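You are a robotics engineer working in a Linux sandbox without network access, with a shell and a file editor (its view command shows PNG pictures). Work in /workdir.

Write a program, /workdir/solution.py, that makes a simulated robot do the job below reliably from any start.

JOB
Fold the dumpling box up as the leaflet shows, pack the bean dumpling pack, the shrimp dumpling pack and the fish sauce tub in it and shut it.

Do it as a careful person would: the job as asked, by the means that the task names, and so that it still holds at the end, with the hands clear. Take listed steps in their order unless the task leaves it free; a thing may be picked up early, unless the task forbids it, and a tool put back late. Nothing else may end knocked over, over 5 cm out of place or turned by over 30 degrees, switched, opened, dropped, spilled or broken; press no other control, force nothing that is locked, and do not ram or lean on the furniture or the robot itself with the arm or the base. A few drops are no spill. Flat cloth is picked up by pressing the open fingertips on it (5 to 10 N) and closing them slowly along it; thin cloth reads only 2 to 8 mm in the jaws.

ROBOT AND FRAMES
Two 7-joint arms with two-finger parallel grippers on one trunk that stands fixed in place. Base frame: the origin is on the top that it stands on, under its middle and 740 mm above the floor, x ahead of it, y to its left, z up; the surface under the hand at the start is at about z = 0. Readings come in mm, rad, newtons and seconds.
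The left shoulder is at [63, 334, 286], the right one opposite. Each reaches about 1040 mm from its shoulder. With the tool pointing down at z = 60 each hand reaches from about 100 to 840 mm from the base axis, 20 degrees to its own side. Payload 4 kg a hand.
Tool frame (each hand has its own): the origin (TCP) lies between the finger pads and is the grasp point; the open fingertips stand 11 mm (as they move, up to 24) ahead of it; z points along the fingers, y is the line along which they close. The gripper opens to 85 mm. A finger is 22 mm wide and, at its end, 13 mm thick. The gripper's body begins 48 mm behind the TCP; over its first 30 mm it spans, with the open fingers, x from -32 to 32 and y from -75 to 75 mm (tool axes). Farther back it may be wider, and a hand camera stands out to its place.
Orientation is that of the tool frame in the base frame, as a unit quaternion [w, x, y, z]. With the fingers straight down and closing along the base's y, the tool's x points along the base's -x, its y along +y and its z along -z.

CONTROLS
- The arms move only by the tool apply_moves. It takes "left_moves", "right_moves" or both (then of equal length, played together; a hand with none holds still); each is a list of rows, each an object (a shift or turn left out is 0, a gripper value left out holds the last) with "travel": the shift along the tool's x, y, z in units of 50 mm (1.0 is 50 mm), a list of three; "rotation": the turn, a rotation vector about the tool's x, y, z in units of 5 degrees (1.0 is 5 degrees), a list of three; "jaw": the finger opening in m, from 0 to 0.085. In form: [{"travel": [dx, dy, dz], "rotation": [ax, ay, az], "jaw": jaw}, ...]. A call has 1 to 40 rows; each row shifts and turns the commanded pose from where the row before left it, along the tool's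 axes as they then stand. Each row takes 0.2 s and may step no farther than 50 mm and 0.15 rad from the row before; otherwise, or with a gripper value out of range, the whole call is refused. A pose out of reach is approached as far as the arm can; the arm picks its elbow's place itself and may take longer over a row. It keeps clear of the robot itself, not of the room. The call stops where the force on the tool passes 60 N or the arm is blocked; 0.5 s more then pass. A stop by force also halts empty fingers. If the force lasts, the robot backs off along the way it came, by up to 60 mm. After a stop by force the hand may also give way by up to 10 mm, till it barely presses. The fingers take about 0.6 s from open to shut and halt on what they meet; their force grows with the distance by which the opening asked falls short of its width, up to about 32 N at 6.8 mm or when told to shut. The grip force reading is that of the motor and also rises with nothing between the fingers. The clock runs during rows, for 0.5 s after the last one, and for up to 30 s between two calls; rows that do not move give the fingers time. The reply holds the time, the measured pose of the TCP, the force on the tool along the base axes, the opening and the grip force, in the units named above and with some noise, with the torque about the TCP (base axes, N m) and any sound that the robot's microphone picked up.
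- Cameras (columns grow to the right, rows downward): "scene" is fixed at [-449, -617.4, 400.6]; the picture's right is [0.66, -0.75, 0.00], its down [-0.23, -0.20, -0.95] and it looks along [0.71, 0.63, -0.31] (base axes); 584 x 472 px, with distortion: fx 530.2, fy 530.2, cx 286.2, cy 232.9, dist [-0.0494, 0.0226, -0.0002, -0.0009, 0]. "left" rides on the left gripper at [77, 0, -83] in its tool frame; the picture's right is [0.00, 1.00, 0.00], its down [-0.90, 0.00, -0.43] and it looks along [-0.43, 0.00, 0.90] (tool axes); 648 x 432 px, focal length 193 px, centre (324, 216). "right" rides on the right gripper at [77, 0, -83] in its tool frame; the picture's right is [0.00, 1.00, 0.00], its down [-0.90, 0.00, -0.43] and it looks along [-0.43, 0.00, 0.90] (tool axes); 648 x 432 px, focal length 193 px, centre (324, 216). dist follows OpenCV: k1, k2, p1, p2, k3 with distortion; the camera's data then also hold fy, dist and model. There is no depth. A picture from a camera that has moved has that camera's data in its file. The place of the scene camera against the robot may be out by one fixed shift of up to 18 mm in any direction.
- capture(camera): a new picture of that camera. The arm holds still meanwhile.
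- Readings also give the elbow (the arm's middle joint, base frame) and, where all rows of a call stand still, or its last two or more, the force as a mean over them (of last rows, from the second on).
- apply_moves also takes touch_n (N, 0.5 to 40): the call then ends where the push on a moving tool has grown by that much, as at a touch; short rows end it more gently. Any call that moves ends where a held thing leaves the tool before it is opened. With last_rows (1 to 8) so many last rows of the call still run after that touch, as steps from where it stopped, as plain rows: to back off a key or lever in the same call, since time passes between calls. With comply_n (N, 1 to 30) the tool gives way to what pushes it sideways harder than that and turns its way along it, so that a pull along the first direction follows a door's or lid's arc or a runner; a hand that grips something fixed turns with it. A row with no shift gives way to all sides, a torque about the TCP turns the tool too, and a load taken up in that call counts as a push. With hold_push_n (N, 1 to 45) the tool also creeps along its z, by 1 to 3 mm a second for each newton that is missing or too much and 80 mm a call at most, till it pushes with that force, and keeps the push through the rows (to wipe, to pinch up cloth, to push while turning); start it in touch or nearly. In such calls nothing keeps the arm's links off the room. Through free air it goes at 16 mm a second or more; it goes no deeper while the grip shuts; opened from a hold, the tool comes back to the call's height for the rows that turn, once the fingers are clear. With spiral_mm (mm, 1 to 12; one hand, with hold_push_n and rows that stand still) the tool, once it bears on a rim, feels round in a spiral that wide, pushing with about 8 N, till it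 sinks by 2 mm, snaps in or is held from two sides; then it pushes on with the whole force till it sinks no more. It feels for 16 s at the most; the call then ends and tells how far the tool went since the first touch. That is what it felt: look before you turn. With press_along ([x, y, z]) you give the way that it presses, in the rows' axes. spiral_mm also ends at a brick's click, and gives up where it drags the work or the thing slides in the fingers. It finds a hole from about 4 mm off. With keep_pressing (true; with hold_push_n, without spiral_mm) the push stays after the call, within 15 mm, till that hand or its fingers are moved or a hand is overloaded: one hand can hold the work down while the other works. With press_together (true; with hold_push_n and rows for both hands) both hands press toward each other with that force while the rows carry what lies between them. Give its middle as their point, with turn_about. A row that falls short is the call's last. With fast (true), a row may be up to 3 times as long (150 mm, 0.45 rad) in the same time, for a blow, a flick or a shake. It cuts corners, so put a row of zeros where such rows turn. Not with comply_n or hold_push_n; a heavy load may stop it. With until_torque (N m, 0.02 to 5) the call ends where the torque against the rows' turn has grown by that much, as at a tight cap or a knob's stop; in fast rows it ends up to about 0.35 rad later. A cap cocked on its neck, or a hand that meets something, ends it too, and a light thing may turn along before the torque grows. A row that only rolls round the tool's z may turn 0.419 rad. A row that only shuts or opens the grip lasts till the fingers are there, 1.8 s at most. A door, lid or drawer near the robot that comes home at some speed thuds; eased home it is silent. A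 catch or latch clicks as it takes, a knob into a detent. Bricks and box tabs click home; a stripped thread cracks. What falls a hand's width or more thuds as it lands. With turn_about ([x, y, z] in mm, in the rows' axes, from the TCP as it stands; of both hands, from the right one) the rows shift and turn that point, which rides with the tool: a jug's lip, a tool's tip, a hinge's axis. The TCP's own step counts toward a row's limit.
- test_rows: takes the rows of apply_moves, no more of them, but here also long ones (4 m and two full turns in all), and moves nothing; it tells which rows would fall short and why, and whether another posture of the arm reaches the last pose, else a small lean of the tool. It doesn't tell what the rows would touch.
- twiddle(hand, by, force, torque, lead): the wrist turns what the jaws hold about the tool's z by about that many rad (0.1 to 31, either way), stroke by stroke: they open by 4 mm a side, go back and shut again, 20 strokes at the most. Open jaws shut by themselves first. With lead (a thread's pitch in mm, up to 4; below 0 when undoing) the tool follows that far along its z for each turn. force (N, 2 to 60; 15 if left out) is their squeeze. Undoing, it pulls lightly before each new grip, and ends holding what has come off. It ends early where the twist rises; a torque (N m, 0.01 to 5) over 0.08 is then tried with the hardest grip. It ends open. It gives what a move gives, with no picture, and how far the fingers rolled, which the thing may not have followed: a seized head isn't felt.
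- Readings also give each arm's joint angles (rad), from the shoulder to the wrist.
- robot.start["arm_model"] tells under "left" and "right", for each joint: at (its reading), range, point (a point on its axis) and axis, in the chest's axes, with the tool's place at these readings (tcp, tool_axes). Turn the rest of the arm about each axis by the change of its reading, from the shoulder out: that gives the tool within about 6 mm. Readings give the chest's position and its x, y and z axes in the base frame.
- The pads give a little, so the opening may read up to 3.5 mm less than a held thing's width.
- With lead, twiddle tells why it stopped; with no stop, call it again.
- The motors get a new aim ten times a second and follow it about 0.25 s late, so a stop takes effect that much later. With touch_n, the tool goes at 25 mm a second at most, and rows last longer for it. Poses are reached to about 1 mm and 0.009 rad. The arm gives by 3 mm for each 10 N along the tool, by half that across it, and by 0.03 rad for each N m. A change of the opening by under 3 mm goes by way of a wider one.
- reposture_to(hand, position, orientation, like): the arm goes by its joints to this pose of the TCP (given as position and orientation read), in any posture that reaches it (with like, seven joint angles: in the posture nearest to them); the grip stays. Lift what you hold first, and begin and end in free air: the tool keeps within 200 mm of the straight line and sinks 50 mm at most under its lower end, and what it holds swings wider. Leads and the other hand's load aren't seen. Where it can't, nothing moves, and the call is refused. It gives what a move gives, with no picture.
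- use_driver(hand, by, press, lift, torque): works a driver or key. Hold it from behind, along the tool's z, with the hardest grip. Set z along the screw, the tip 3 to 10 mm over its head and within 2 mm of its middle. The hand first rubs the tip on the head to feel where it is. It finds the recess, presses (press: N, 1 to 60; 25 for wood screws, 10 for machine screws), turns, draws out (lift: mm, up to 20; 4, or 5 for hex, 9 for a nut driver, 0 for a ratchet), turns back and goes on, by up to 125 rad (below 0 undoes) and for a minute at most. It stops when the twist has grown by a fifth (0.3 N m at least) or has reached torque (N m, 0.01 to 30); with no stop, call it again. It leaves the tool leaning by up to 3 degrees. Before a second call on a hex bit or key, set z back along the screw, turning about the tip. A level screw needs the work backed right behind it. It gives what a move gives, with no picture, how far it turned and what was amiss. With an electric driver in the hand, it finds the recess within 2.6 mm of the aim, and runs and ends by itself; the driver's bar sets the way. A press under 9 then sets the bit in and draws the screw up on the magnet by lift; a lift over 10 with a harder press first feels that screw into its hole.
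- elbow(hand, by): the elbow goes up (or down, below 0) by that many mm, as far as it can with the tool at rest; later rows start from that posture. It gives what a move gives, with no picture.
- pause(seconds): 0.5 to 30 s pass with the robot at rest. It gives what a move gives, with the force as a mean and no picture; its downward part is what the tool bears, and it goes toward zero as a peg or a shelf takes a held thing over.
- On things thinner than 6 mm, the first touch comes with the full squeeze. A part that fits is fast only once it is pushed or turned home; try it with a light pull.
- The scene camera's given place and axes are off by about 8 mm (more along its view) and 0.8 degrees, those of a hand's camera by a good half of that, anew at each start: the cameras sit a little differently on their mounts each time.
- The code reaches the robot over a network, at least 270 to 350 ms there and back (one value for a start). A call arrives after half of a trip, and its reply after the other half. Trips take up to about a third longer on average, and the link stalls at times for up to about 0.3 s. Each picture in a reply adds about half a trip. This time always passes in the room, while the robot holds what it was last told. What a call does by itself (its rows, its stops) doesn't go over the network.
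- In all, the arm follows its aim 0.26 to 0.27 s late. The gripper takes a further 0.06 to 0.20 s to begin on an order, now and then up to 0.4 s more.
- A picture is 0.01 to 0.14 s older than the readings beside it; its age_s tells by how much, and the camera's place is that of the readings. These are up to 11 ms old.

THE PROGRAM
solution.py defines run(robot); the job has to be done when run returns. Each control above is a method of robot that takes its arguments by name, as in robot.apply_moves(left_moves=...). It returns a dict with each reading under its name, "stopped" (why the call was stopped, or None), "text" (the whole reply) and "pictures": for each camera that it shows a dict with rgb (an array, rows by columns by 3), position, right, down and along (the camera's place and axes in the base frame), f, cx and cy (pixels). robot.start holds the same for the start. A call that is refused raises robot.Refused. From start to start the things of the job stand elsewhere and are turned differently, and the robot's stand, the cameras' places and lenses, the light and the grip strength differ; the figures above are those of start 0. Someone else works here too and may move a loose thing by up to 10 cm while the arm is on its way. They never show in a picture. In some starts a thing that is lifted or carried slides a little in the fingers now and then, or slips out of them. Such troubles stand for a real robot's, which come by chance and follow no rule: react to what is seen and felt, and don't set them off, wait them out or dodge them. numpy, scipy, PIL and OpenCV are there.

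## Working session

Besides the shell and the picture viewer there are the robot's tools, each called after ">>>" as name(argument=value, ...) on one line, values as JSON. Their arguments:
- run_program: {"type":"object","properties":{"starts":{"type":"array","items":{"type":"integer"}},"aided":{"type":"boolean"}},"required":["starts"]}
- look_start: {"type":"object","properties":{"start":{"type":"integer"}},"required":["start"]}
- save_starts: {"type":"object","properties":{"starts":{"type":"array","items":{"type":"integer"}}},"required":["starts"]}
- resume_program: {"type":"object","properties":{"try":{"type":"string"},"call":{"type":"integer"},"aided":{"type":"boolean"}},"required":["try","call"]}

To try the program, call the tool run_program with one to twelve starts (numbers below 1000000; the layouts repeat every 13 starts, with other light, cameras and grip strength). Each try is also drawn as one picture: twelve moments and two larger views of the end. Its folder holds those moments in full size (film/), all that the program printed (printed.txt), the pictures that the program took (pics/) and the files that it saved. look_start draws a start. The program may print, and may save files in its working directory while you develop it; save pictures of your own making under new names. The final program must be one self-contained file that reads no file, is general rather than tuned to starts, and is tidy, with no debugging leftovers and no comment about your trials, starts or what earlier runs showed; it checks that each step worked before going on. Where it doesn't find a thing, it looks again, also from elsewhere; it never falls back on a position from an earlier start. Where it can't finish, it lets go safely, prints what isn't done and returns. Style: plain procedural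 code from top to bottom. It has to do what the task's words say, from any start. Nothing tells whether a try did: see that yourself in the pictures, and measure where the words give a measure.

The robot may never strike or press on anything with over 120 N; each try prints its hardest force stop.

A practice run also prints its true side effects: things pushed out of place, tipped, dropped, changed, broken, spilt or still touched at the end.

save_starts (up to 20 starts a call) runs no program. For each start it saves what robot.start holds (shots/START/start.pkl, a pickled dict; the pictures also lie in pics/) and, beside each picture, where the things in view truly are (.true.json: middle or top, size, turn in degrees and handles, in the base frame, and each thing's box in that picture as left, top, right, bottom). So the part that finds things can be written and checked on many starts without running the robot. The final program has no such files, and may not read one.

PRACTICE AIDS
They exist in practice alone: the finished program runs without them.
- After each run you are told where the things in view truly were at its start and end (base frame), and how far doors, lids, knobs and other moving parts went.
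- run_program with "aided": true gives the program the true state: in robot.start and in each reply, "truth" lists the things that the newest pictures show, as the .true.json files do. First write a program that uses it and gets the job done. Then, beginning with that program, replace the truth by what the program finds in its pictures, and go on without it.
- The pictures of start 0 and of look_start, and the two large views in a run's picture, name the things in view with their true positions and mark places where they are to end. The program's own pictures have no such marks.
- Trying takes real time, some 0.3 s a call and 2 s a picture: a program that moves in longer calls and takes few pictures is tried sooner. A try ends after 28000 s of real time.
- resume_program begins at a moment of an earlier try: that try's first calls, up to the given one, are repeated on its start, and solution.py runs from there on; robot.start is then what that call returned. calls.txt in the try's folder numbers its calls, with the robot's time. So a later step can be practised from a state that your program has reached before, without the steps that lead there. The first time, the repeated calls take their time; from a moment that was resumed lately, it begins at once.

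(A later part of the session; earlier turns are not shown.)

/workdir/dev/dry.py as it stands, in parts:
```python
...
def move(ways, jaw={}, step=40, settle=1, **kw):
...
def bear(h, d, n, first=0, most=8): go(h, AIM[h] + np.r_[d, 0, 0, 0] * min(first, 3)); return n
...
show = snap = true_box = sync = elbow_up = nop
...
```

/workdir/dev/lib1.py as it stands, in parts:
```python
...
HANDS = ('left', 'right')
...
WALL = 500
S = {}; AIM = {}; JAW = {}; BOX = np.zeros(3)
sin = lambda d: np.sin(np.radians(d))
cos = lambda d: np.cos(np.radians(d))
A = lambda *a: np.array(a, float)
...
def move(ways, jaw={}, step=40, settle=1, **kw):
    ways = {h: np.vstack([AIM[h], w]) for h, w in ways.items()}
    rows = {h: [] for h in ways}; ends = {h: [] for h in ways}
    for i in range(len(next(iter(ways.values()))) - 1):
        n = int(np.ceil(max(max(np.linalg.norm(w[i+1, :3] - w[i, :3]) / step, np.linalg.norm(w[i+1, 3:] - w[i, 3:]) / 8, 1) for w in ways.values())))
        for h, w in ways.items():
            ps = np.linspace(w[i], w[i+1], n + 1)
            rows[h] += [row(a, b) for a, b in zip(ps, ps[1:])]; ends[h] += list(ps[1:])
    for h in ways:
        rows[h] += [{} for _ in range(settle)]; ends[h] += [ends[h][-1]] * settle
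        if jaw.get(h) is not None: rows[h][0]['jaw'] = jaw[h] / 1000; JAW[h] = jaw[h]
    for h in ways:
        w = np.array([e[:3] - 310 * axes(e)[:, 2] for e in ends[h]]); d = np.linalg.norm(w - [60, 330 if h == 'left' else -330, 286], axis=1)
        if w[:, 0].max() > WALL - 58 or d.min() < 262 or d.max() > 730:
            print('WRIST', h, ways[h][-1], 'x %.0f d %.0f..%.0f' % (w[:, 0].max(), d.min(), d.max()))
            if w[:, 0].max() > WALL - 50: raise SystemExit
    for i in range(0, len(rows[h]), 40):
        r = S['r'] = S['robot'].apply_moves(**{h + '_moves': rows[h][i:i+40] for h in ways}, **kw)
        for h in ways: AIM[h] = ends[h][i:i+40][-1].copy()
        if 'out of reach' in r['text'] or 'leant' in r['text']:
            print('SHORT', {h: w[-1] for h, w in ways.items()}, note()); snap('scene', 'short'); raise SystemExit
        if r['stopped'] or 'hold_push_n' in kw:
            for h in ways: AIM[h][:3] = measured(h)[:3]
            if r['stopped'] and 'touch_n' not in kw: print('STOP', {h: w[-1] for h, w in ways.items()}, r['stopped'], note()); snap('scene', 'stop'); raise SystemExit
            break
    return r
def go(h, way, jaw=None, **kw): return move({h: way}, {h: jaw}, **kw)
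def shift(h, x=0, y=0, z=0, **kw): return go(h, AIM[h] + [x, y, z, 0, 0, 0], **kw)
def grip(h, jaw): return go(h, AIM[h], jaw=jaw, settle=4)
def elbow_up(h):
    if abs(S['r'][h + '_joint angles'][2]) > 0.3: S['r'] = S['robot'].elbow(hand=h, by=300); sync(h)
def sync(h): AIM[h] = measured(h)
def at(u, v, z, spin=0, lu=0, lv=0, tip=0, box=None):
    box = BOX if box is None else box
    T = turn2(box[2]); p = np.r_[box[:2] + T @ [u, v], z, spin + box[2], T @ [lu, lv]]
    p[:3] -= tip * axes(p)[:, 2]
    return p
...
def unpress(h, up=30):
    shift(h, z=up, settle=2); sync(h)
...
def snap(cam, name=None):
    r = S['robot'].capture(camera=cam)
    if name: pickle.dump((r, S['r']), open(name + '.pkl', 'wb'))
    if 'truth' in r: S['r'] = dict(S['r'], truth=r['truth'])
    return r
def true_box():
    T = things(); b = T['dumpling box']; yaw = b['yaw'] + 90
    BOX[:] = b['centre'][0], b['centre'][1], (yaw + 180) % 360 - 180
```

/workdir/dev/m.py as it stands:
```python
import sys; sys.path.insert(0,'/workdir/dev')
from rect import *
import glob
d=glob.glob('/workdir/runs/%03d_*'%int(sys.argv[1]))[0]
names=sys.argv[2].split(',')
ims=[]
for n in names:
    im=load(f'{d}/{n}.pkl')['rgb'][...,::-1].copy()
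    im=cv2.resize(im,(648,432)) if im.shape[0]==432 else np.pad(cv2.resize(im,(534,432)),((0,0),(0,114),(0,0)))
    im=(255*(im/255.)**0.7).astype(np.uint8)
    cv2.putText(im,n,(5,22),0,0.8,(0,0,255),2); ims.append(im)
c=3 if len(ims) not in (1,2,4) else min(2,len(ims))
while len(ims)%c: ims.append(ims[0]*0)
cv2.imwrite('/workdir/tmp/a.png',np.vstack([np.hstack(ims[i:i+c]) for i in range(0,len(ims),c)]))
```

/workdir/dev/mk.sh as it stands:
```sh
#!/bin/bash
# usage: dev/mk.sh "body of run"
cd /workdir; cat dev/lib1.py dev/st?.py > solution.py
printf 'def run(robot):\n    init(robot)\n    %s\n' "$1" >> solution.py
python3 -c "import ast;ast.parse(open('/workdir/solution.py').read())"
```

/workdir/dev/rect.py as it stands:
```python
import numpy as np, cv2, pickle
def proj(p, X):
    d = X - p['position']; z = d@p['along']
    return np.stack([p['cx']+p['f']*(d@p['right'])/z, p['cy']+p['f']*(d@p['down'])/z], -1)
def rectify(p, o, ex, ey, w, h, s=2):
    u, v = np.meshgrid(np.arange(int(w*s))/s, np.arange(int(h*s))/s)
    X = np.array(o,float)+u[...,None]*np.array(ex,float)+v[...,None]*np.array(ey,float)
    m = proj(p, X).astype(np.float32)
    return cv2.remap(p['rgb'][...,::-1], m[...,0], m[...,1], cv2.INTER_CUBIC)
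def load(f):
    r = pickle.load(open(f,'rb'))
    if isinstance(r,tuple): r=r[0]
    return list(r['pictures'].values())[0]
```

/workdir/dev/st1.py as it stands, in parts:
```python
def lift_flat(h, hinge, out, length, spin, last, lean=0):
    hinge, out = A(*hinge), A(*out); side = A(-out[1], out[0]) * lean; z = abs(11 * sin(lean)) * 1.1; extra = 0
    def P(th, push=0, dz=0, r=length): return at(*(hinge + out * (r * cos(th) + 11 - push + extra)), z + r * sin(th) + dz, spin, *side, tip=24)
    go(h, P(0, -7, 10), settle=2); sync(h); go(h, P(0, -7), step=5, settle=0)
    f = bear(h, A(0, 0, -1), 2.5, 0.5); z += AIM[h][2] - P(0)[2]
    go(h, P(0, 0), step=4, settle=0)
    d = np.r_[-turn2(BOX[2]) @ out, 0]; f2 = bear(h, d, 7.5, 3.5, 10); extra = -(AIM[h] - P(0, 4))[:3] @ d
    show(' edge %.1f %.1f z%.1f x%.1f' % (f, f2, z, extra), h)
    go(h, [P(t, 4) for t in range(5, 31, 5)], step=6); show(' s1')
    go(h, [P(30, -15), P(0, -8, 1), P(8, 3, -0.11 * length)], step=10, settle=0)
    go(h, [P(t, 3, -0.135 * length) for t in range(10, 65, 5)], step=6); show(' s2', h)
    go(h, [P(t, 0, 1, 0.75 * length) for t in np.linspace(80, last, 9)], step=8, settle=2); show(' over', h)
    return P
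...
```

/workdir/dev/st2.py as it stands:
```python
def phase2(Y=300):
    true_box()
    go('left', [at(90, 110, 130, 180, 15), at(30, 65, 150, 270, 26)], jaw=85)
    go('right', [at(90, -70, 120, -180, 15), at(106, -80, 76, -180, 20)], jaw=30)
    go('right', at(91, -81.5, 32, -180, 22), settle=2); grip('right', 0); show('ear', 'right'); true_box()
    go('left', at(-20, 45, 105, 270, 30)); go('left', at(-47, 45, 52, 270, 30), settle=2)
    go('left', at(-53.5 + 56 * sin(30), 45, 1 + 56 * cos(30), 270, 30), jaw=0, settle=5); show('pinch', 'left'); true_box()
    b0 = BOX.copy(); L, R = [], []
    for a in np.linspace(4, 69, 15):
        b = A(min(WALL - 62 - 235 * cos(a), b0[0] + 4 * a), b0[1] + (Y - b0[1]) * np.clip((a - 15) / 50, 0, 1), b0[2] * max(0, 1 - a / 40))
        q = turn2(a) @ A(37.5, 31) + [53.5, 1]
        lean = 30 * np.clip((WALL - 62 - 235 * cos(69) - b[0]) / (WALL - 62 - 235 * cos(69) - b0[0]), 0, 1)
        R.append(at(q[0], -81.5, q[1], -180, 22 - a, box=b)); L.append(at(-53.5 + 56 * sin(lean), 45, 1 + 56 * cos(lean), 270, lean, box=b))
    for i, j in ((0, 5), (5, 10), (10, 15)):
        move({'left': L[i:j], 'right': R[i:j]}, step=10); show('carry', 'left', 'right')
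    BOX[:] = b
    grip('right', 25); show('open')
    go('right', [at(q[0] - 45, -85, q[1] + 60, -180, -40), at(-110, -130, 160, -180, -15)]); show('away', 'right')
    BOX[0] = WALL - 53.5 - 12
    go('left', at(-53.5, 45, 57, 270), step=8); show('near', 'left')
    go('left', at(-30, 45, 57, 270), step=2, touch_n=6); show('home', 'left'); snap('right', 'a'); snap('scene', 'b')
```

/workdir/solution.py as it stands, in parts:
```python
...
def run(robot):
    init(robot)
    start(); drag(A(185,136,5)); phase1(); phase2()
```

```bash
cd /workdir && python3 - <<'E'
s=open('dev/st2.py').read()
i=s.index("    grip('right', 25)")
s=s[:i]+'''    grip('right', 25); show('open')
    go('right', [at(q[0] - 45, -85, q[1] + 60, -180, -40), at(-60, -100, 140, -180, -15)]); show('away', 'right')
def home():
    go('right', [at(-40, -90, 140, -270, -15, -10), at(0, -50, 90, -270, -15, -10)], jaw=0)
    go('right', at(8, -40, 16, -270, -15, -10, tip=24), settle=2); sync('right')
    go('right', at(8, -40, 6, -270, -15, -10, tip=24), step=5); bear('right', A(0, 0, -1), 3, 1); show('base', 'left', 'right')
    d = A(WALL - 53.5 - 5 - BOX[0], 0, 0, 0, 0, 0)
    move({h: AIM[h] + d for h in HANDS}, step=10, settle=2); show('near', 'left', 'right')
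    bear('left', A(1, 0, 0), 8, 3, 16); show('home', 'left', 'right')
    unpress('right', 90); show('home', 'left'); true_box()
'''
open('dev/st2.py','w').write(s)
open('dev/st3.py','w').write('''
def front_ear(h):
    s = 1 if h == 'left' else -1; spin = 270 * s
    P = lambda u, v, z=52: at(u, s * v, z, spin, 0, 8 * s)
    go(h, [P(-60, 75, 120), P(-105, 115, 110)], jaw=40); go(h, P(-105, 115), settle=2); sync(h)
    go(h, [P(-85, 115), P(-65, 110), P(-53.5, 97), P(-53.5, 57)], step=12, settle=2); show('swept', h)
    grip(h, 0); show('flat', 'left', 'right')
def let_go(h, jaw=40):
    s = 1 if h == 'left' else -1
    grip(h, jaw); shift(h, z=70); sync(h)
def side(h):
    s = 1 if h == 'left' else -1; spin = 270 if s > 0 else -90; U = -25
    go(h, at(-100, s * 160, 130, 270 * s), jaw=0); go(h, at(-100, s * 160, 130, spin)); go(h, at(U, s * 240, 60, spin))
    P = lift_flat(h, (U, s * 156), (0, s), 70, spin, None)
    Q = lambda v, z, turn=0, u=U: at(u, s * (v + 12), z, spin + turn, tip=24)
    for v, z in ((160, 55), (140, 58), (122, 68), (105, 76), (92, 78)):
        go(h, Q(v, z), step=8); show('up %d' % v, h)
    go(h, Q(92, 78, 90, -10)); show('turned', h); snap('scene', h + '1'); snap(h, h + '2')
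def roll(h):
    s = 1 if h == 'left' else -1; spin = 360 if s > 0 else 0
    def F(v, z, j): go(h, at(-8, s * (v + j / 2), z, spin, tip=24 - 13 * (j / 85) ** 2.3), jaw=j, step=6, settle=2); show('roll %d %d %d' % (v, z, j), h)
    for v, z, j in ((80, 78, 15), (65, 78, 30), (45, 76, 48), (42, 62, 47), (46, 45, 42), (58, 30, 30), (72, 25, 16), (83, 25, 0)): F(v, z, j)
    snap('scene', h + '3'); snap(h, h + '4')
''')
s=open('dev/st1.py').read()
s=s.replace("    go(h, [P(t, 0, 1, 0.75","    if last: go(h, [P(t, 0, 1, 0.75")
open('dev/st1.py','w').write(s)
E
python3 dev/dry.py "BOX[:]=185,136,5; phase1(); print(); phase2(); home(); BOX[0]=446; front_ear('right'); let_go('left'); front_ear('left'); let_go('right'); side('right'); roll('right')"; grep -n "" runs/022_start0/calls.txt | tail -12 | cut -c1-150
```

```text
['st1.py:43', 'st1.py:5'] {'r-leaf': 3}
['st1.py:43', 'st1.py:5'] {'r-leaf': 2}
['st1.py:43', 'st1.py:6'] {'r-leaf': 2}
['st1.py:43', 'st1.py:7'] {'r-leaf': 4}
['st1.py:43', 'st1.py:8'] {'r-leaf': 9}
['st1.py:43', 'st1.py:10'] {'r-leaf': 11}
['st1.py:43', 'st1.py:11'] {'r-leaf': 0}
['st1.py:43', 'st1.py:12'] {'r-leaf': 11}

['st2.py:7'] {'l-near': 10}
['st2.py:16'] {'l-near': 4}
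['st2.py:16'] {'l-near': -6}
['st2.py:25'] {'r-wall': 8}
['st2.py:27'] {'r-wall': 8}
['st3.py:18'] {'r-wall': 9}
86:86 201.6 s apply_moves
87:87 203.2 s apply_moves
88:88 205.3 s apply_moves
89:89 208.0 s apply_moves
90:90 211.1 s apply_moves
91:91 214.3 s apply_moves
92:92 216.4 s apply_moves
93:93 218.6 s apply_moves
94:94 221.9 s apply_moves
95:95 225.3 s apply_moves
96:96 225.7 s capture
97:97 226.2 s capture
```

```bash
cd /workdir && python3 - <<'E'
s=open('dev/lib1.py').read()
s=s.replace("""            break
    return r
""","""            break
    return r
_move = move
def move(*a, **k):
    log(); r = _move(*a, **k); log(); return r
def log(): open('state.txt', 'a').write('%.1f AIM.update(left=A%r, right=A%r); JAW.update(%r); BOX[:] = %r\\n' % (S['r']['clock'], *(tuple(np.round(AIM[h], 2).tolist()) for h in HANDS), {h: float(j) for h, j in JAW.items()}, BOX.tolist()))
""")
open('dev/lib1.py','w').write(s)
E
cat > dev/re.sh <<'E'
#!/bin/bash
# usage: dev/re.sh RUN CLOCK "body" : builds solution.py with the state at that clock, prints try and call
cd /workdir; python3 - "$@" <<'P'
import sys,glob,subprocess
d=glob.glob('runs/%03d_*'%int(sys.argv[1]))[0]; t=float(sys.argv[2])
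calls=[l.split() for l in open(d+'/calls.txt') if l[0].isdigit()]
c=min([c for c in calls if c[3]!='capture'],key=lambda c:abs(float(c[1])-t))
st=[l.strip().split(' ',1) for l in open(d+'/state.txt')]
s=min(st[::-1],key=lambda s:abs(float(s[0])-float(c[1])))
print(d,c,s[0]); subprocess.run(['dev/mk.sh',s[1]+'; '+sys.argv[3]])
P
E
chmod +x dev/re.sh
dev/mk.sh "BOX[:]=353,300,0; JAW.update(left=0); AIM['left']=at(-53.5,45,57,270); home(); front_ear('right'); let_go('left'); front_ear('left'); let_go('right'); true_box(); snap('right','a'); side('right'); roll('right')"
```

```text
(no output)
```

>>> resume_program(try="runs/022_start0", call=93, aided=true)

```text
start 0: the program ran to its end; ended at 319 s after 53 calls; force stops 0; side effects: order box front is still touched; order box right front ear is still touched; order box left front ear is still touched; order box right back ear is still touched; picture: runs/023_start0/film.png
truly, at the start (base frame, mm): dumpling box middle [168.0, 161.0, 1.0], turned -90.0 degrees; bean dumpling pack middle [183.0, -280.0, 9.0], turned 75.0 degrees; dumpling box inside top [172.0, 161.0, 2.0], turned -90.0 degrees; shrimp dumpling pack middle [122.0, -185.0, 9.0], turned 179.0 degrees; fish sauce tub middle [15.0, -201.0, 9.0], turned -102.0 degrees; dumpling box right lid wing middle [342.0, 58.0, 1.0], turned to 0.0 degrees (shut 90.0, open 0.0); leaflet middle [394.0, -228.0, 133.0], turned -89.0 degrees; dumpling box right back ear middle [254.0, 54.0, 1.0], turned to 0.0 degrees (shut 90.0, open 0.0); dumpling box lid middle [341.0, 161.0, 1.0], turned to -0.0 degrees (shut 90.0, open 0.0); dumpling box tuck flap middle [425.0, 162.0, 1.0], turned to -0.0 degrees (shut 90.0, open 0.0); dumpling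 box back wall middle [255.0, 161.0, 1.0], turned to -0.0 degrees (shut 90.0, open 0.0); dumpling box right outer wall middle [168.0, 41.0, 1.0], turned to -0.0 degrees (shut 90.0, open 0.0); dumpling box right wall top middle [168.0, 4.0, 1.0], turned to 0.0 degrees (shut 90.0, open 0.0); dumpling box right inner wall middle [168.0, -31.0, 1.0], turned to 0.0 degrees (shut 90.0, open 0.0); dumpling box left lid wing middle [342.0, 264.0, 1.0], turned to 0.0 degrees (shut 90.0, open 0.0); dumpling box left back ear middle [253.0, 268.0, 1.0], turned to 0.0 degrees (shut 90.0, open 0.0)
truly, at the end (base frame, mm): dumpling box middle [442.0, 300.0, 2.0], turned -91.0 degrees; bean dumpling pack middle [183.0, -280.0, 9.0], turned 75.0 degrees; dumpling box inside top [446.0, 299.0, 3.0], turned -91.0 degrees; shrimp dumpling pack middle [122.0, -185.0, 9.0], turned 179.0 degrees; fish sauce tub middle [15.0, -201.0, 9.0], turned -102.0 degrees; dumpling box right front ear middle [410.0, 217.0, 34.0], turned to 90.5 degrees (shut 90.0, open 0.0); dumpling box right back ear middle [470.0, 216.0, 36.0], turned to 90.6 degrees (shut 90.0, open 0.0); dumpling box right outer wall middle [439.0, 180.0, 4.0], turned to 2.9 degrees (shut 90.0, open 0.0); dumpling box front wall middle [389.0, 301.0, 35.0], turned to 91.3 degrees (shut 90.0, open 0.0); dumpling box right wall top middle [438.0, 143.0, 6.0], turned to -0.3 degrees (shut 90.0, open 0.0); dumpling box left back ear middle [475.0, 382.0, 36.0], turned to 91.7 degrees (shut 90.0, open 0.0); dumpling box left outer wall middle [445.0, 420.0, 2.0], turned to 0.2 degrees (shut 90.0, open 0.0); dumpling box right inner wall middle [437.0, 121.0, 33.0], turned to 49.9 degrees (shut 90.0, open 0.0); dumpling box right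 lid wing middle [494.0, 196.0, 124.0], turned to 0.8 degrees (shut 90.0, open 0.0); dumpling box back wall middle [496.0, 298.0, 37.0], turned to 87.7 degrees (shut 90.0, open 0.0); dumpling box left wall top middle [446.0, 456.0, 2.0], turned to -0.0 degrees (shut 90.0, open 0.0)
truly, parts that move: dumpling box right lid wing turns from 90 (shut) to 0 (open) degrees: 0 at the start, 0 to 0.9 on the way, 0.8 at the end; dumpling box right back ear turns from 90 (shut) to 0 (open) degrees: 0 at the start, 0 to 172 on the way, 90.6 at the end; dumpling box lid turns from 90 (shut) to 0 (open) degrees: -0 at the start, -0 to 7.1 on the way, 1.4 at the end; dumpling box tuck flap turns from 90 (shut) to 0 (open) degrees: -0 at the start, -0 to 1.3 on the way, 1.3 at the end; dumpling box back wall turns from 90 (shut) to 0 (open) degrees: -0 at the start, -0.1 to 90 on the way, 87.7 at the end; dumpling box right outer wall turns from 90 (shut) to 0 (open) degrees: -0 at the start, -0 to 16.6 on the way, 2.9 at the end; dumpling box right wall top turns from 90 (shut) to 0 (open) degrees: 0 at the start, -0.3 to 13.3 on the way, -0.3 at the end; dumpling box right inner wall turns from 90 (shut) to 0 (open) degrees: 0 at the start, 0 to 98.3 on the way, 49.9 at the end
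-1.0, 1) | r [ -26.4 -173.2   81.4] e[-1.4 -1.2  2.4] F[-0.3 -0.6  0.3] g0.0 q[-0.4  1.3  0.4] 
up 140 t295 fw=91 lbe=92 lfe=172 rbe=91 rfe=103 riw=86 row=14 rwt=12 ([442.0, 300.0, 2.0], -1.0, 1) | r [ -24.1 -152.2   83.5] e[ 0.8 -0.3  1.5] F[-1.2 -0.5 -0.1] g0.0 q[-0.4  1.2  0.4] 
up 122 t297 fw=91 lbe=92 lfe=172 rbe=91 rfe=103 riw=98 row=17 rwt=10 ([442.0, 300.0, 2.0], -1.0, 1) | r [ -24.6 -134.4   92.6] e[ 0.4 -0.5  0.6] F[-0.2  0.3  0.1] g0.0 q[-0.4  1.1  0.4] 
up 105 t298 fw=91 lbe=92 lfe=172 rbe=91 rfe=103 riw=50 row=3 ([442.0, 300.0, 2.0], -1.0, 1) | r [ -23.6 -116.7  100.3] e[1.4 0.2 0.3] F[-0.5 -0.1 -1.1] g0.0 q[-0.4  1.   0.4] 
up 92 t300 fw=91 lbe=92 lfe=172 rbe=91 rfe=103 riw=50 row=3 ([442.0, 300.0, 2.0], -1.0, 1) | r [ -23.9 -104.   102.4] e[ 1.1 -0.1  0.4] F[ 0.4 -0.6 -0.6] g0.0 q[-0.4  1.   0.4] 
turned t303 fw=91 lbe=92 lfe=172 rbe=91 rfe=103 riw=50 row=3 ([442.0, 300.0, 2.0], -1.0, 1) | r [  -9.  -103.9  103. ] e[1.  0.1 1. ] F[ 0.3  0.4 -0.3] g0.0 q[-0.7  0.9  1.9] 
roll 80 78 15 t306 fw=91 lbe=92 lfe=172 l=1 rbe=91 rfe=103 riw=50 row=3 ([442.0, 300.0, 2.0], -1.0, 1) | r [ -7.6 -87.6 103.1] e[ 0.4 -0.2  1.3] F[-0.2  0.1  0.3] g14.9 q[-0.7  0.8  1.9] 
roll 65 78 30 t308 bw=88 fw=91 lbe=92 lfe=172 l=1 rbe=91 rfe=103 row=3 ([442.0, 300.0, 2.0], -1.0, 1) | r [ -7.6 -79.5 101.3] e[0.4 0.4 0.5] F[-0.3  0.2  0.3] g30.0 q[-0.7  0.8  1.9] 
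roll 45 76 48 t310 bw=88 fw=91 lbe=92 lfe=172 l=1 rbe=91 rfe=103 row=3 ([442.0, 300.0, 2.0], -1.0, 1) | r [ -7.6 -69.3  96.4] e[ 0.4 -0.4 -0.1] F[ 0.2 -0.2 -0.4] g47.9 q[-0.7  0.7  1.9] 
roll 42 62 47 t311 bw=88 fw=91 lbe=92 lfe=172 l=1 rbe=91 rfe=103 row=3 ([442.0, 300.0, 2.0], -1.0, 1) | r [ -6.  -66.1  82.9] e[ 1.9 -0.6  0.2] F[ 0.1 -0.3 -0.2] g47.9 q[-0.6  0.7  1.9] 
roll 46 45 42 t313 bw=88 fw=91 lbe=92 lfe=172 l=1 rbe=91 rfe=103 row=3 ([442.0, 300.0, 2.0], -1.0, 1) | r [ -6.3 -67.7  66.5] e[ 1.7 -0.7  0.1] F[ 0.2 -0.1 -0.1] g42.1 q[-0.6  0.8  1.9] 
roll 58 30 30 t315 bw=88 fw=91 lbe=92 lfe=172 rbe=91 rfe=103 riw=50 row=3 ([442.0, 300.0, 2.0], -1.0, 1) | r [ -6.2 -72.8  52.7] e[ 1.8  0.1 -0.1] F[-0.2  0.   0. ] g29.7 q[-0.6  0.8  1.9] 
roll 72 25 16 t317 bw=88 fw=91 lbe=92 lfe=172 rbe=92 rfe=102 riw=50 row=3 ([442.0, 300.0, 2.0], -1.0, 1) | r [ -6.2 -80.4  49.2] e[ 1.8 -0.5  0.5] F[-0.1  0.1 -0.1] g16.1 q[-0.6  0.8  1.9] 
roll 83 25 0 t318 bw=88 fw=91 lbe=92 lfe=172 rbe=91 rfe=91 riw=50 row=3 ([442.0, 299.0, 2.0], -1.0, 1) | r [ -6.4 -83.2  49.3] e[ 1.5 -0.3  0.3] F[-0.2  0.4  0. ] g1.9 q[-0.6  0.9  1.9]
```

```bash
cd /workdir && cut -c1-230 runs/023_*/printed.txt | head -20; python3 dev/m.py 23 a,right1,right2,right4
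```

```text
base t225 bw=61 fw=90 lbe=92 l=7 rbe=91 ([353.0, 301.0, 1.0], 0.0, 0) | l [-53.2  44.6  57.6] e[ 0.3 -0.4  0.6] F[0.1 0.3 5.7] g2.0 q[ 0.1  2.5 -1.3] | r [  5.  -44.2  27.8] e[ 3.2 -0.1  1.5] F[-0.3 -0.4  2.6] g0.0 q[ 0.5  1.4 -2.
near t228 bw=86 fw=90 lbe=92 l=4 rbe=91 ([441.0, 302.0, 1.0], 0.0, 0) | l [34.9 45.5 57. ] e[-0.1  0.5  0. ] F[-1.1 -0.4  0.7] g2.0 q[ 0.2  2.2 -1.3] | r [ 95.8 -44.4  28.4] e[ 5.5 -0.3  2.1] F[0.3 0.1 0.9] g0.0 q[ 0.4  1.2 -2.4] 
home t233 bw=90 fw=92 lbe=92 l=1 rbe=91 ([446.0, 301.0, 1.0], 0.0, 0) | l [40.7 45.3 56.6] e[-3.4  0.3 -0.4] F[-6.7  0.8  4.8] g2.0 q[ 0.2  2.2 -1.3] | r [ 95.7 -44.4  28.5] e[ 5.4 -0.3  2.2] F[ 0.  -0.   0.1] g0.0 q[ 0.4  1.2 -2.
home t235 bw=90 fw=92 lbe=92 l=1 rbe=91 tf=1 ([446.0, 302.0, 1.0], 0.0, 0) | l [40.7 45.4 56.5] e[-3.4  0.4 -0.5] F[-6.9  1.1  4.6] g2.0 q[ 0.2  2.2 -1.3] 
swept t242 bw=90 fw=92 lbe=92 l=1 rbe=91 rfe=151 ([446.0, 301.0, 1.0], 0.0, 0) | r [-51.9 -61.   52.1] e[ 1.6 -4.   0.1] F[0.2 0.2 0. ] g40.1 q[ 0.3  1.1 -2.3] 
flat t245 bw=90 fw=91 lbe=92 l=1 rbe=91 rfe=172 ([446.0, 301.0, 1.0], 0.0, 0) | l [-52.8  42.8  56.6] e[-3.9 -0.2 -0.4] F[-7.6  0.2  4.8] g2.0 q[ 0.2  2.2 -1.3] | r [-50.9 -61.3  52.4] e[ 2.6 -4.3  0.4] F[ 2.   0.1 -0.1] g7.2 q[ 0
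swept t256 bw=88 fw=92 lbe=92 lfe=150 rbe=91 rfe=172 ([443.0, 302.0, 2.0], 1.0, 1) | l [-53.1  58.4  53.2] e[0.4 1.4 1.2] F[ 0.1  0.2 -0.1] g39.9 q[ 0.1  2.2 -1. ] 
flat t258 bw=87 fw=92 lbe=92 lfe=172 rbe=91 rfe=172 ([444.0, 302.0, 3.0], 0.0, 2) | l [-53.   58.5  53.1] e[0.5 1.5 1.1] F[ 0.6 -0.2 -0.1] g7.2 q[ 0.1  2.2 -1. ] | r [-52.6 -60.9  52.2] e[ 0.9 -3.9  0.2] F[-1.5  0.   0.1] g7.2 q[ 
 edge 2.3 5.8 z-2.1 x0.5 t280 bw=87 fw=92 lbe=92 lfe=172 llw=1 rfe=125 ([442.0, 301.0, 3.0], -1.0, 2) | r [ -22.9 -236.9   23.9] e[ 2.1 -3.5  2. ] F[-0.8 -5.8  6.1] g0.0 q[-0.3  1.5  0.4] 
 s1 t284 bw=87 fw=92 lbe=92 lfe=172 llw=1 rfe=119 riw=14 rwt=13 ([442.0, 301.0, 3.0], -1.0, 2) 
 s2 t292 bw=89 fw=91 lbe=92 lfe=172 llw=1 riw=57 ([442.0, 304.0, 2.0], -1.0, 0) | r [ -22.5 -203.    81.1] e[ 2.5 -3.6  8. ] F[ -0.8 -10.3  15. ] g0.0 q[-0.4  1.4  0.4] 
up 160 t293 fw=91 lbe=92 lfe=172 rbe=91 rfe=103 riw=65 row=10 rwt=12 ([442.0, 300.0, 2.0], -1.0, 1) | r [ -26.4 -173.2   81.4] e[-1.4 -1.2  2.4] F[-0.3 -0.6  0.3] g0.0 q[-0.4  1.3  0.4] 
up 140 t295 fw=91 lbe=92 lfe=172 rbe=91 rfe=103 riw=86 row=14 rwt=12 ([442.0, 300.0, 2.0], -1.0, 1) | r [ -24.1 -152.2   83.5] e[ 0.8 -0.3  1.5] F[-1.2 -0.5 -0.1] g0.0 q[-0.4  1.2  0.4] 
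up 122 t297 fw=91 lbe=92 lfe=172 rbe=91 rfe=103 riw=98 row=17 rwt=10 ([442.0, 300.0, 2.0], -1.0, 1) | r [ -24.6 -134.4   92.6] e[ 0.4 -0.5  0.6] F[-0.2  0.3  0.1] g0.0 q[-0.4  1.1  0.4] 
up 105 t298 fw=91 lbe=92 lfe=172 rbe=91 rfe=103 riw=50 row=3 ([442.0, 300.0, 2.0], -1.0, 1) | r [ -23.6 -116.7  100.3] e[1.4 0.2 0.3] F[-0.5 -0.1 -1.1] g0.0 q[-0.4  1.   0.4] 
up 92 t300 fw=91 lbe=92 lfe=172 rbe=91 rfe=103 riw=50 row=3 ([442.0, 300.0, 2.0], -1.0, 1) | r [ -23.9 -104.   102.4] e[ 1.1 -0.1  0.4] F[ 0.4 -0.6 -0.6] g0.0 q[-0.4  1.   0.4] 
turned t303 fw=91 lbe=92 lfe=172 rbe=91 rfe=103 riw=50 row=3 ([442.0, 300.0, 2.0], -1.0, 1) | r [  -9.  -103.9  103. ] e[1.  0.1 1. ] F[ 0.3  0.4 -0.3] g0.0 q[-0.7  0.9  1.9] 
roll 80 78 15 t306 fw=91 lbe=92 lfe=172 l=1 rbe=91 rfe=103 riw=50 row=3 ([442.0, 300.0, 2.0], -1.0, 1) | r [ -7.6 -87.6 103.1] e[ 0.4 -0.2  1.3] F[-0.2  0.1  0.3] g14.9 q[-0.7  0.8  1.9] 
roll 65 78 30 t308 bw=88 fw=91 lbe=92 lfe=172 l=1 rbe=91 rfe=103 row=3 ([442.0, 300.0, 2.0], -1.0, 1) | r [ -7.6 -79.5 101.3] e[0.4 0.4 0.5] F[-0.3  0.2  0.3] g30.0 q[-0.7  0.8  1.9] 
roll 45 76 48 t310 bw=88 fw=91 lbe=92 lfe=172 l=1 rbe=91 rfe=103 row=3 ([442.0, 300.0, 2.0], -1.0, 1) | r [ -7.6 -69.3  96.4] e[ 0.4 -0.4 -0.1] F[ 0.2 -0.2 -0.4] g47.9 q[-0.7  0.7  1.9] 
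```

View /workdir/tmp/a.png

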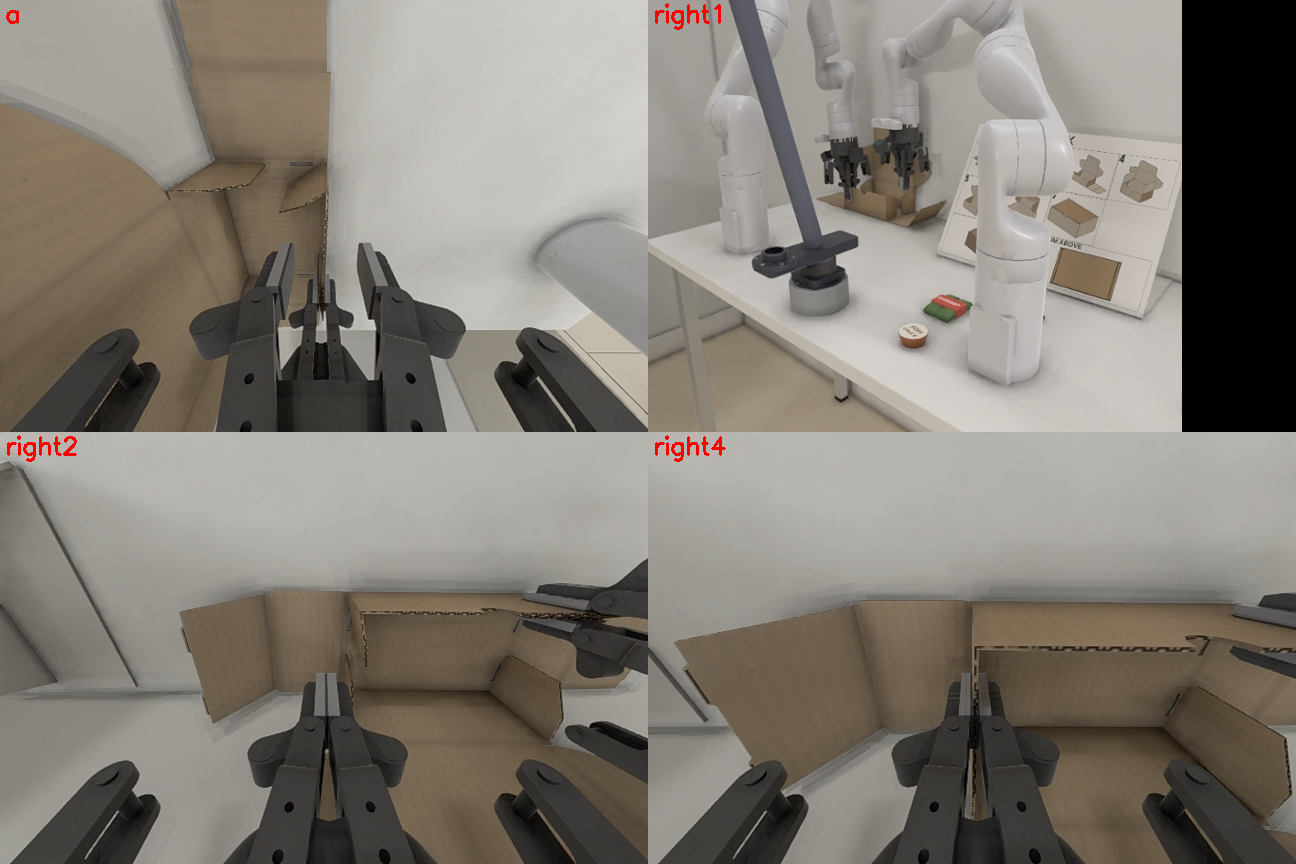

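```bash
cd /workdir
python3 - <<'E'
s=open('dev/lib1.py').read()
s=s.replace("def shift(","def exact(h, p, **kw):\n    go(h, p, settle=2, **kw); p = AIM[h].copy(); sync(h); go(h, p, settle=1)\ndef shift(")
open('dev/lib1.py','w').write(s)
open('dev/st3.py','w').write('''
def front_ear(h):
    s = 1 if h == 'left' else -1; spin = 270 * s
    P = lambda u, v, z=52: at(u, s * v, z, spin, -1.5, 8 * s)
    go(h, [P(-60, 75, 120), P(-105, 115, 110)], jaw=40); go(h, P(-105, 115), settle=2); sync(h)
    exact(h, [P(-85, 115), P(-65, 110), P(-54.5, 97), P(-54.5, 57)], step=12)
    grip(h, 0); go(h, P(-50.5, 57)); show('flat', 'left', 'right')
def let_go(h, jaw=40):
    shift(h, x=-3.5); grip(h, jaw); shift(h, z=70); sync(h)
def side(h):
    s = 1 if h == 'left' else -1; spin = 360 if s > 0 else 0
    go(h, at(-110, s * 160, 130, 270 * s), jaw=0); go(h, at(-110, s * 160, 130, spin))
    z = 0; U = -53.5
    def P(th, push=0, dz=0):
        lean = np.clip((th - 15) * 0.4, 0, 20)
        return at(U + push - 11 * cos(lean), s * (85.5 + 52 * cos(th)), z + 52 * sin(th) + dz - 11 * sin(lean), spin, -lean, tip=24)
    exact(h, P(0, -7, 10)); go(h, P(0, -7), step=5, settle=0)
    f = bear(h, A(0, 0, -1), 2.5, 0.5); z += AIM[h][2] - P(0)[2]
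    go(h, P(0, 0), step=4, settle=0)
    f2 = bear(h, A(1, 0, 0), 7.5, 3.5, 10); U += (AIM[h] - P(0, 4))[0]
    show(' edge %.1f %.1f z%.1f u%.1f' % (f, f2, z, U), 'left', 'right')
    for a in (25, 50, 70): go(h, [P(t, 4) for t in range(a - 20, a + 1, 5)], step=6); show(' lift', h)
    go(h, P(70, -25)); show('free')
    def Q(th, r=141, out=0): return at(-10, s * (85.5 + r * cos(th) + 13 + out), r * sin(th) - 14, spin, -12, tip=24)
    go(h, [at(-100, s * 220, 60, spin, -15, tip=24), Q(20, out=8)])
    for a in (45, 65, 85): go(h, [Q(t) for t in range(a - 20, a + 1, 5)], step=10); show(' up', h)
    snap('scene', h + '1'); snap(h, h + '2')
def roll(h):
    s = 1 if h == 'left' else -1; spin = 360 if s > 0 else 0
    def F(v, z, j): go(h, at(-2, s * (v + 13 + j / 2), z, spin, -12, tip=24 - 13 * (j / 85) ** 2.3), jaw=j, step=6, settle=2); show('roll %d %d %d' % (v, z, j), h)
    for v, z, j in ((70, 115, 0), (50, 98, 0), (35, 76, 0), (28, 72, 48), (30, 58, 46), (34, 45, 42), (46, 30, 30), (60, 25, 16), (70, 25, 0)): F(v, z, j)
    snap('scene', h + '3'); snap(h, h + '4')
''')
s=open('dev/st2.py').read()
s=s.replace("show('home', 'left'); true_box()","show('home', 'left'); true_box()")
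open('dev/st2.py','w').write(s)
E
python3 dev/dry.py "BOX[:]=353,300,0; JAW.update(left=0); AIM['left']=at(-53.5,45,57,270); AIM['right']=at(-60,-100,140,-180,-15); home(); BOX[0]=446; front_ear('right'); let_go('left'); front_ear('left'); let_go('right'); side('right'); roll('right')"
dev/mk.sh "BOX[:]=353,300,0; JAW.update(left=0); AIM['left']=at(-53.5,45,57,270); home(); front_ear('right'); let_go('left'); front_ear('left'); let_go('right'); show('held','left'); true_box(); snap('right','a'); side('right'); roll('right')"
```

```text
['st2.py:25'] {'r-wall': 8}
['st2.py:27'] {'r-wall': 8}
```

>>> resume_program(try="runs/022_start0", call=93, aided=true)

```text
start 0: the program ran to its end; ended at 330 s after 60 calls; force stops 0; side effects: order box front is still touched; order box right front ear is still touched; order box left front ear is still touched; order box right back ear is still touched; picture: runs/024_start0/film.png
truly, at the start (base frame, mm): dumpling box middle [168.0, 161.0, 1.0], turned -90.0 degrees; bean dumpling pack middle [183.0, -280.0, 9.0], turned 75.0 degrees; dumpling box inside top [172.0, 161.0, 2.0], turned -90.0 degrees; shrimp dumpling pack middle [122.0, -185.0, 9.0], turned 179.0 degrees; fish sauce tub middle [15.0, -201.0, 9.0], turned -102.0 degrees; dumpling box right lid wing middle [342.0, 58.0, 1.0], turned to 0.0 degrees (shut 90.0, open 0.0); leaflet middle [394.0, -228.0, 133.0], turned -89.0 degrees; dumpling box right back ear middle [254.0, 54.0, 1.0], turned to 0.0 degrees (shut 90.0, open 0.0); dumpling box lid middle [341.0, 161.0, 1.0], turned to -0.0 degrees (shut 90.0, open 0.0); dumpling box tuck flap middle [425.0, 162.0, 1.0], turned to -0.0 degrees (shut 90.0, open 0.0); dumpling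 box back wall middle [255.0, 161.0, 1.0], turned to -0.0 degrees (shut 90.0, open 0.0); dumpling box right outer wall middle [168.0, 41.0, 1.0], turned to -0.0 degrees (shut 90.0, open 0.0); dumpling box right wall top middle [168.0, 4.0, 1.0], turned to 0.0 degrees (shut 90.0, open 0.0); dumpling box right inner wall middle [168.0, -31.0, 1.0], turned to 0.0 degrees (shut 90.0, open 0.0); dumpling box left lid wing middle [342.0, 264.0, 1.0], turned to 0.0 degrees (shut 90.0, open 0.0); dumpling box left back ear middle [253.0, 268.0, 1.0], turned to 0.0 degrees (shut 90.0, open 0.0)
truly, at the end (base frame, mm): dumpling box middle [445.0, 302.0, 2.0], turned -90.0 degrees; dumpling box inside top [449.0, 302.0, 3.0], turned -90.0 degrees; shrimp dumpling pack middle [122.0, -185.0, 9.0], turned 179.0 degrees; fish sauce tub middle [15.0, -201.0, 9.0], turned -102.0 degrees; dumpling box left front ear middle [395.0, 362.0, 33.0], turned to 172.1 degrees (shut 90.0, open 0.0); dumpling box right front ear middle [415.0, 221.0, 33.0], turned to 93.7 degrees (shut 90.0, open 0.0); dumpling box right back ear middle [475.0, 220.0, 35.0], turned to 93.7 degrees (shut 90.0, open 0.0); dumpling box front wall middle [392.0, 302.0, 35.0], turned to 90.5 degrees (shut 90.0, open 0.0); dumpling box right outer wall middle [445.0, 182.0, 3.0], turned to 2.8 degrees (shut 90.0, open 0.0); dumpling box left back ear middle [475.0, 385.0, 35.0], turned to 91.7 degrees (shut 90.0, open 0.0); dumpling box right wall top middle [445.0, 146.0, 5.0], turned to 0.0 degrees (shut 90.0, open 0.0); dumpling box left outer wall middle [446.0, 422.0, 2.0], turned to 0.1 degrees (shut 90.0, open 0.0); dumpling box right lid wing middle [498.0, 199.0, 123.0], turned to 0.2 degrees (shut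 90.0, open 0.0); dumpling box back wall middle [499.0, 302.0, 36.0], turned to 89.2 degrees (shut 90.0, open 0.0); dumpling box right inner wall middle [445.0, 110.0, 7.0], turned to -0.0 degrees (shut 90.0, open 0.0); dumpling box left wall top middle [446.0, 459.0, 2.0], turned to -0.0 degrees (shut 90.0, open 0.0)
truly, parts that move: dumpling box right lid wing turns from 90 (shut) to 0 (open) degrees: 0 at the start, 0 to 0.2 on the way, 0.2 at the end; dumpling box right back ear turns from 90 (shut) to 0 (open) degrees: 0 at the start, 0 to 93.9 on the way, 93.7 at the end; dumpling box lid turns from 90 (shut) to 0 (open) degrees: -0 at the start, -0 to 7.1 on the way, 0.8 at the end; dumpling box tuck flap turns from 90 (shut) to 0 (open) degrees: -0 at the start, -0 to 1.3 on the way, 1.2 at the end; dumpling box back wall turns from 90 (shut) to 0 (open) degrees: -0 at the start, -0 to 89.9 on the way, 89.2 at the end; dumpling box right outer wall turns from 90 (shut) to 0 (open) degrees: -0 at the start, -0 to 16.4 on the way, 2.8 at the end; dumpling box right wall top turns from 90 (shut) to 0 (open) degrees: 0 at the start, 0 to 0 on the way, 0 at the end; dumpling box right inner wall turns from 90 (shut) to 0 (open) degrees: 0 at the start, 0 to 0 on the way, -0 at the end
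 row=3 ([445.0, 302.0, 2.0], 0.0, 1) | r [ -63.8 -115.1   59.2] e[1.2 3.8 0.8] F[ 0.9 -0.7  0.1] g0.0 q[-0.6  1.3  1.5] 
 lift t298 bw=89 fw=90 lbe=92 lfe=172 rbe=91 rfe=104 row=3 ([445.0, 302.0, 2.0], 0.0, 1) | r [ -67.2 -100.7   66.2] e[-0.1  2.6  0.6] F[0.3 0.3 0. ] g0.0 q[-0.5  1.3  1.4] 
free t299 bw=89 fw=91 lbe=92 lfe=172 rbe=91 rfe=104 row=3 ([445.0, 302.0, 2.0], 0.0, 1) 
 up t304 bw=89 fw=91 lbe=92 lfe=172 rfe=104 row=3 ([445.0, 302.0, 2.0], 0.0, 1) | r [ -15.4 -194.2  108.8] e[-0.4  4.  -0.4] F[-0.6 -1.4  0.2] g0.0 q[-0.6  1.5  1.6] 
 up t307 bw=89 fw=91 lbe=92 lfe=172 rbe=91 rfe=104 ([445.0, 302.0, 2.0], 0.0, 1) | r [ -15.6 -154.   137.6] e[-0.6  4.1  0.3] F[-0.4  0.   0.6] g0.0 q[-0.7  1.3  1.7] 
 up t310 bw=89 fw=91 lbe=92 lfe=172 rbe=91 rfe=104 tf=1 ([445.0, 302.0, 2.0], 0.0, 1) | r [ -14.7 -108.8  151.3] e[0.3 2.  1.4] F[0.3 0.  0.1] g0.0 q[-0.6  1.1  1.7] 
roll 70 115 0 t313 bw=89 fw=91 lbe=92 lfe=172 rbe=91 rfe=104 tf=1 ([445.0, 302.0, 2.0], 0.0, 1) | r [ -6.7 -80.8 138.1] e[ 0.3  2.2 -0.4] F[ 0.  -0.   0.2] g0.0 q[-0.6  0.9  1.8] 
roll 50 98 0 t316 bw=89 fw=91 lbe=92 lfe=172 rbe=91 rfe=104 row=3 tf=1 ([445.0, 302.0, 2.0], 0.0, 1) | r [ -7.8 -59.3 121.9] e[-0.8  3.7  0.4] F[0.2 0.1 0.2] g0.0 q[-0.6  0.9  1.8] 
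roll 35 76 0 t318 bw=89 fw=91 lbe=92 lfe=172 rbe=91 rfe=104 row=3 tf=1 ([445.0, 302.0, 2.0], 0.0, 1) | r [ -6.6 -44.1 101.8] e[0.4 3.9 2.3] F[-0.2 -0.2  0.1] g0.0 q[-0.6  0.8  1.8] 
roll 28 72 48 t320 bw=89 fw=91 lbe=92 lfe=172 rbe=91 rfe=104 row=3 ([445.0, 302.0, 2.0], 0.0, 1) | r [ -6.2 -60.7  94. ] e[0.1 4.3 1.9] F[ 0.  -0.3  0.3] g48.0 q[-0.6  0.9  1.7] 
roll 30 58 46 t322 bw=89 fw=91 lbe=92 lfe=172 rbe=91 rfe=104 row=3 ([445.0, 302.0, 2.0], 0.0, 1) | r [ -6.1 -63.3  80.3] e[0.2 2.7 1.9] F[-0.2 -0.5 -0.1] g45.9 q[-0.6  0.9  1.7] 
roll 34 45 42 t324 bw=89 fw=90 lbe=92 lfe=172 rbe=92 rfe=104 row=3 ([445.0, 302.0, 2.0], 0.0, 1) | r [ -5.7 -64.5  66.9] e[0.8 3.5 0.9] F[ 0.1  0.3 -0.1] g42.2 q[-0.6  0.9  1.7] 
roll 46 30 30 t325 bw=89 fw=90 lbe=92 lfe=172 rbe=92 rfe=104 row=3 ([445.0, 302.0, 2.0], 0.0, 1) | r [ -6.3 -69.8  54.2] e[0.4 4.2 1.9] F[0.  0.5 0.3] g30.4 q[-0.6  1.   1.7] 
roll 60 25 16 t327 bw=89 fw=90 lbe=92 lfe=172 rbe=92 rfe=104 row=3 ([445.0, 302.0, 2.0], 0.0, 1) | r [ -6.9 -76.8  49.9] e[0.  4.2 1.7] F[-0.2 -0.  -0.2] g15.5 q[-0.6  1.   1.7] 
roll 70 25 0 t328 bw=89 fw=90 lbe=92 lfe=172 rbe=94 rfe=94 row=3 ([445.0, 302.0, 2.0], 0.0, 1) | r [ -7.3 -81.2  49.3] e[-0.3  1.8  0.8] F[-1.5 -3.3  1.3] g2.4 q[-0.6  1.   1.7]
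```

```bash
cd /workdir && cut -c1-250 runs/024_*/printed.txt | sed -n 5,15p; python3 dev/m.py 24 right1,right2,right3,right4
```

```text
flat t247 bw=90 fw=91 lbe=92 rbe=91 rfe=172 ([446.0, 301.0, 1.0], 0.0, 0) | l [-52.8  43.2  56.6] e[-3.7  0.2 -0.4] F[-8.7 -0.8  5. ] g2.0 q[ 0.2  2.2 -1.3] | r [-51.1 -58.   52.5] e[-0.6 -1.   0.5] F[-0.9 -2.2  0.8] g7.6 q[ 0.3  1.1 -2.3] 
flat t264 bw=89 fw=90 lbe=92 lfe=172 rbe=91 rfe=172 ([446.0, 303.0, 2.0], 0.0, 1) | l [-51.6  56.8  51.8] e[-1.1 -0.2 -0.2] F[-4.6  1.6  1.6] g7.5 q[ 0.1  2.2 -0.9] | r [-52.  -56.3  52.5] e[-1.5  0.7  0.5] F[-2.1  0.1  1.7] g7.6 q[ 0.3  1.1 -2.4] 
held t269 bw=89 fw=91 lbe=92 lfe=172 rbe=91 rfe=104 tf=1 ([445.0, 303.0, 2.0], 0.0, 1) | l [-51.5  56.5  51.8] e[-1.  -0.5 -0.2] F[-2.8  0.8  1.4] g7.5 q[ 0.2  2.2 -0.9] 
 edge 2.6 7.0 z-2.1 u-52.5 t291 bw=89 fw=91 lbe=92 lfe=172 rbe=91 rfe=104 ([446.0, 302.0, 2.0], 0.0, 1) | l [-50.5  54.9  51.9] e[-1.  -1.1 -0.1] F[-2.6  0.2  1.5] g7.5 q[ 0.1  2.2 -0.9] | r [ -64.3 -134.2   23.8] e[-4.8  3.3  1.9] F[-7.  -1.4  6.1] 
 lift t293 bw=89 fw=91 lbe=92 lfe=172 rbe=91 rfe=104 row=16 ([446.0, 302.0, 2.0], 0.0, 1) | r [ -65.8 -131.4   39.9] e[-4.6  1.2 -3.2] F[-6.3 -0.6 -0.5] g0.0 q[-0.7  1.3  1.6] 
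 lift t295 bw=89 fw=90 lbe=92 lfe=172 rbe=91 rfe=104 row=3 ([445.0, 302.0, 2.0], 0.0, 1) | r [ -63.8 -115.1   59.2] e[1.2 3.8 0.8] F[ 0.9 -0.7  0.1] g0.0 q[-0.6  1.3  1.5] 
 lift t298 bw=89 fw=90 lbe=92 lfe=172 rbe=91 rfe=104 row=3 ([445.0, 302.0, 2.0], 0.0, 1) | r [ -67.2 -100.7   66.2] e[-0.1  2.6  0.6] F[0.3 0.3 0. ] g0.0 q[-0.5  1.3  1.4] 
free t299 bw=89 fw=91 lbe=92 lfe=172 rbe=91 rfe=104 row=3 ([445.0, 302.0, 2.0], 0.0, 1) 
 up t304 bw=89 fw=91 lbe=92 lfe=172 rfe=104 row=3 ([445.0, 302.0, 2.0], 0.0, 1) | r [ -15.4 -194.2  108.8] e[-0.4  4.  -0.4] F[-0.6 -1.4  0.2] g0.0 q[-0.6  1.5  1.6] 
 up t307 bw=89 fw=91 lbe=92 lfe=172 rbe=91 rfe=104 ([445.0, 302.0, 2.0], 0.0, 1) | r [ -15.6 -154.   137.6] e[-0.6  4.1  0.3] F[-0.4  0.   0.6] g0.0 q[-0.7  1.3  1.7] 
 up t310 bw=89 fw=91 lbe=92 lfe=172 rbe=91 rfe=104 tf=1 ([445.0, 302.0, 2.0], 0.0, 1) | r [ -14.7 -108.8  151.3] e[0.3 2.  1.4] F[0.3 0.  0.1] g0.0 q[-0.6  1.1  1.7] 
```

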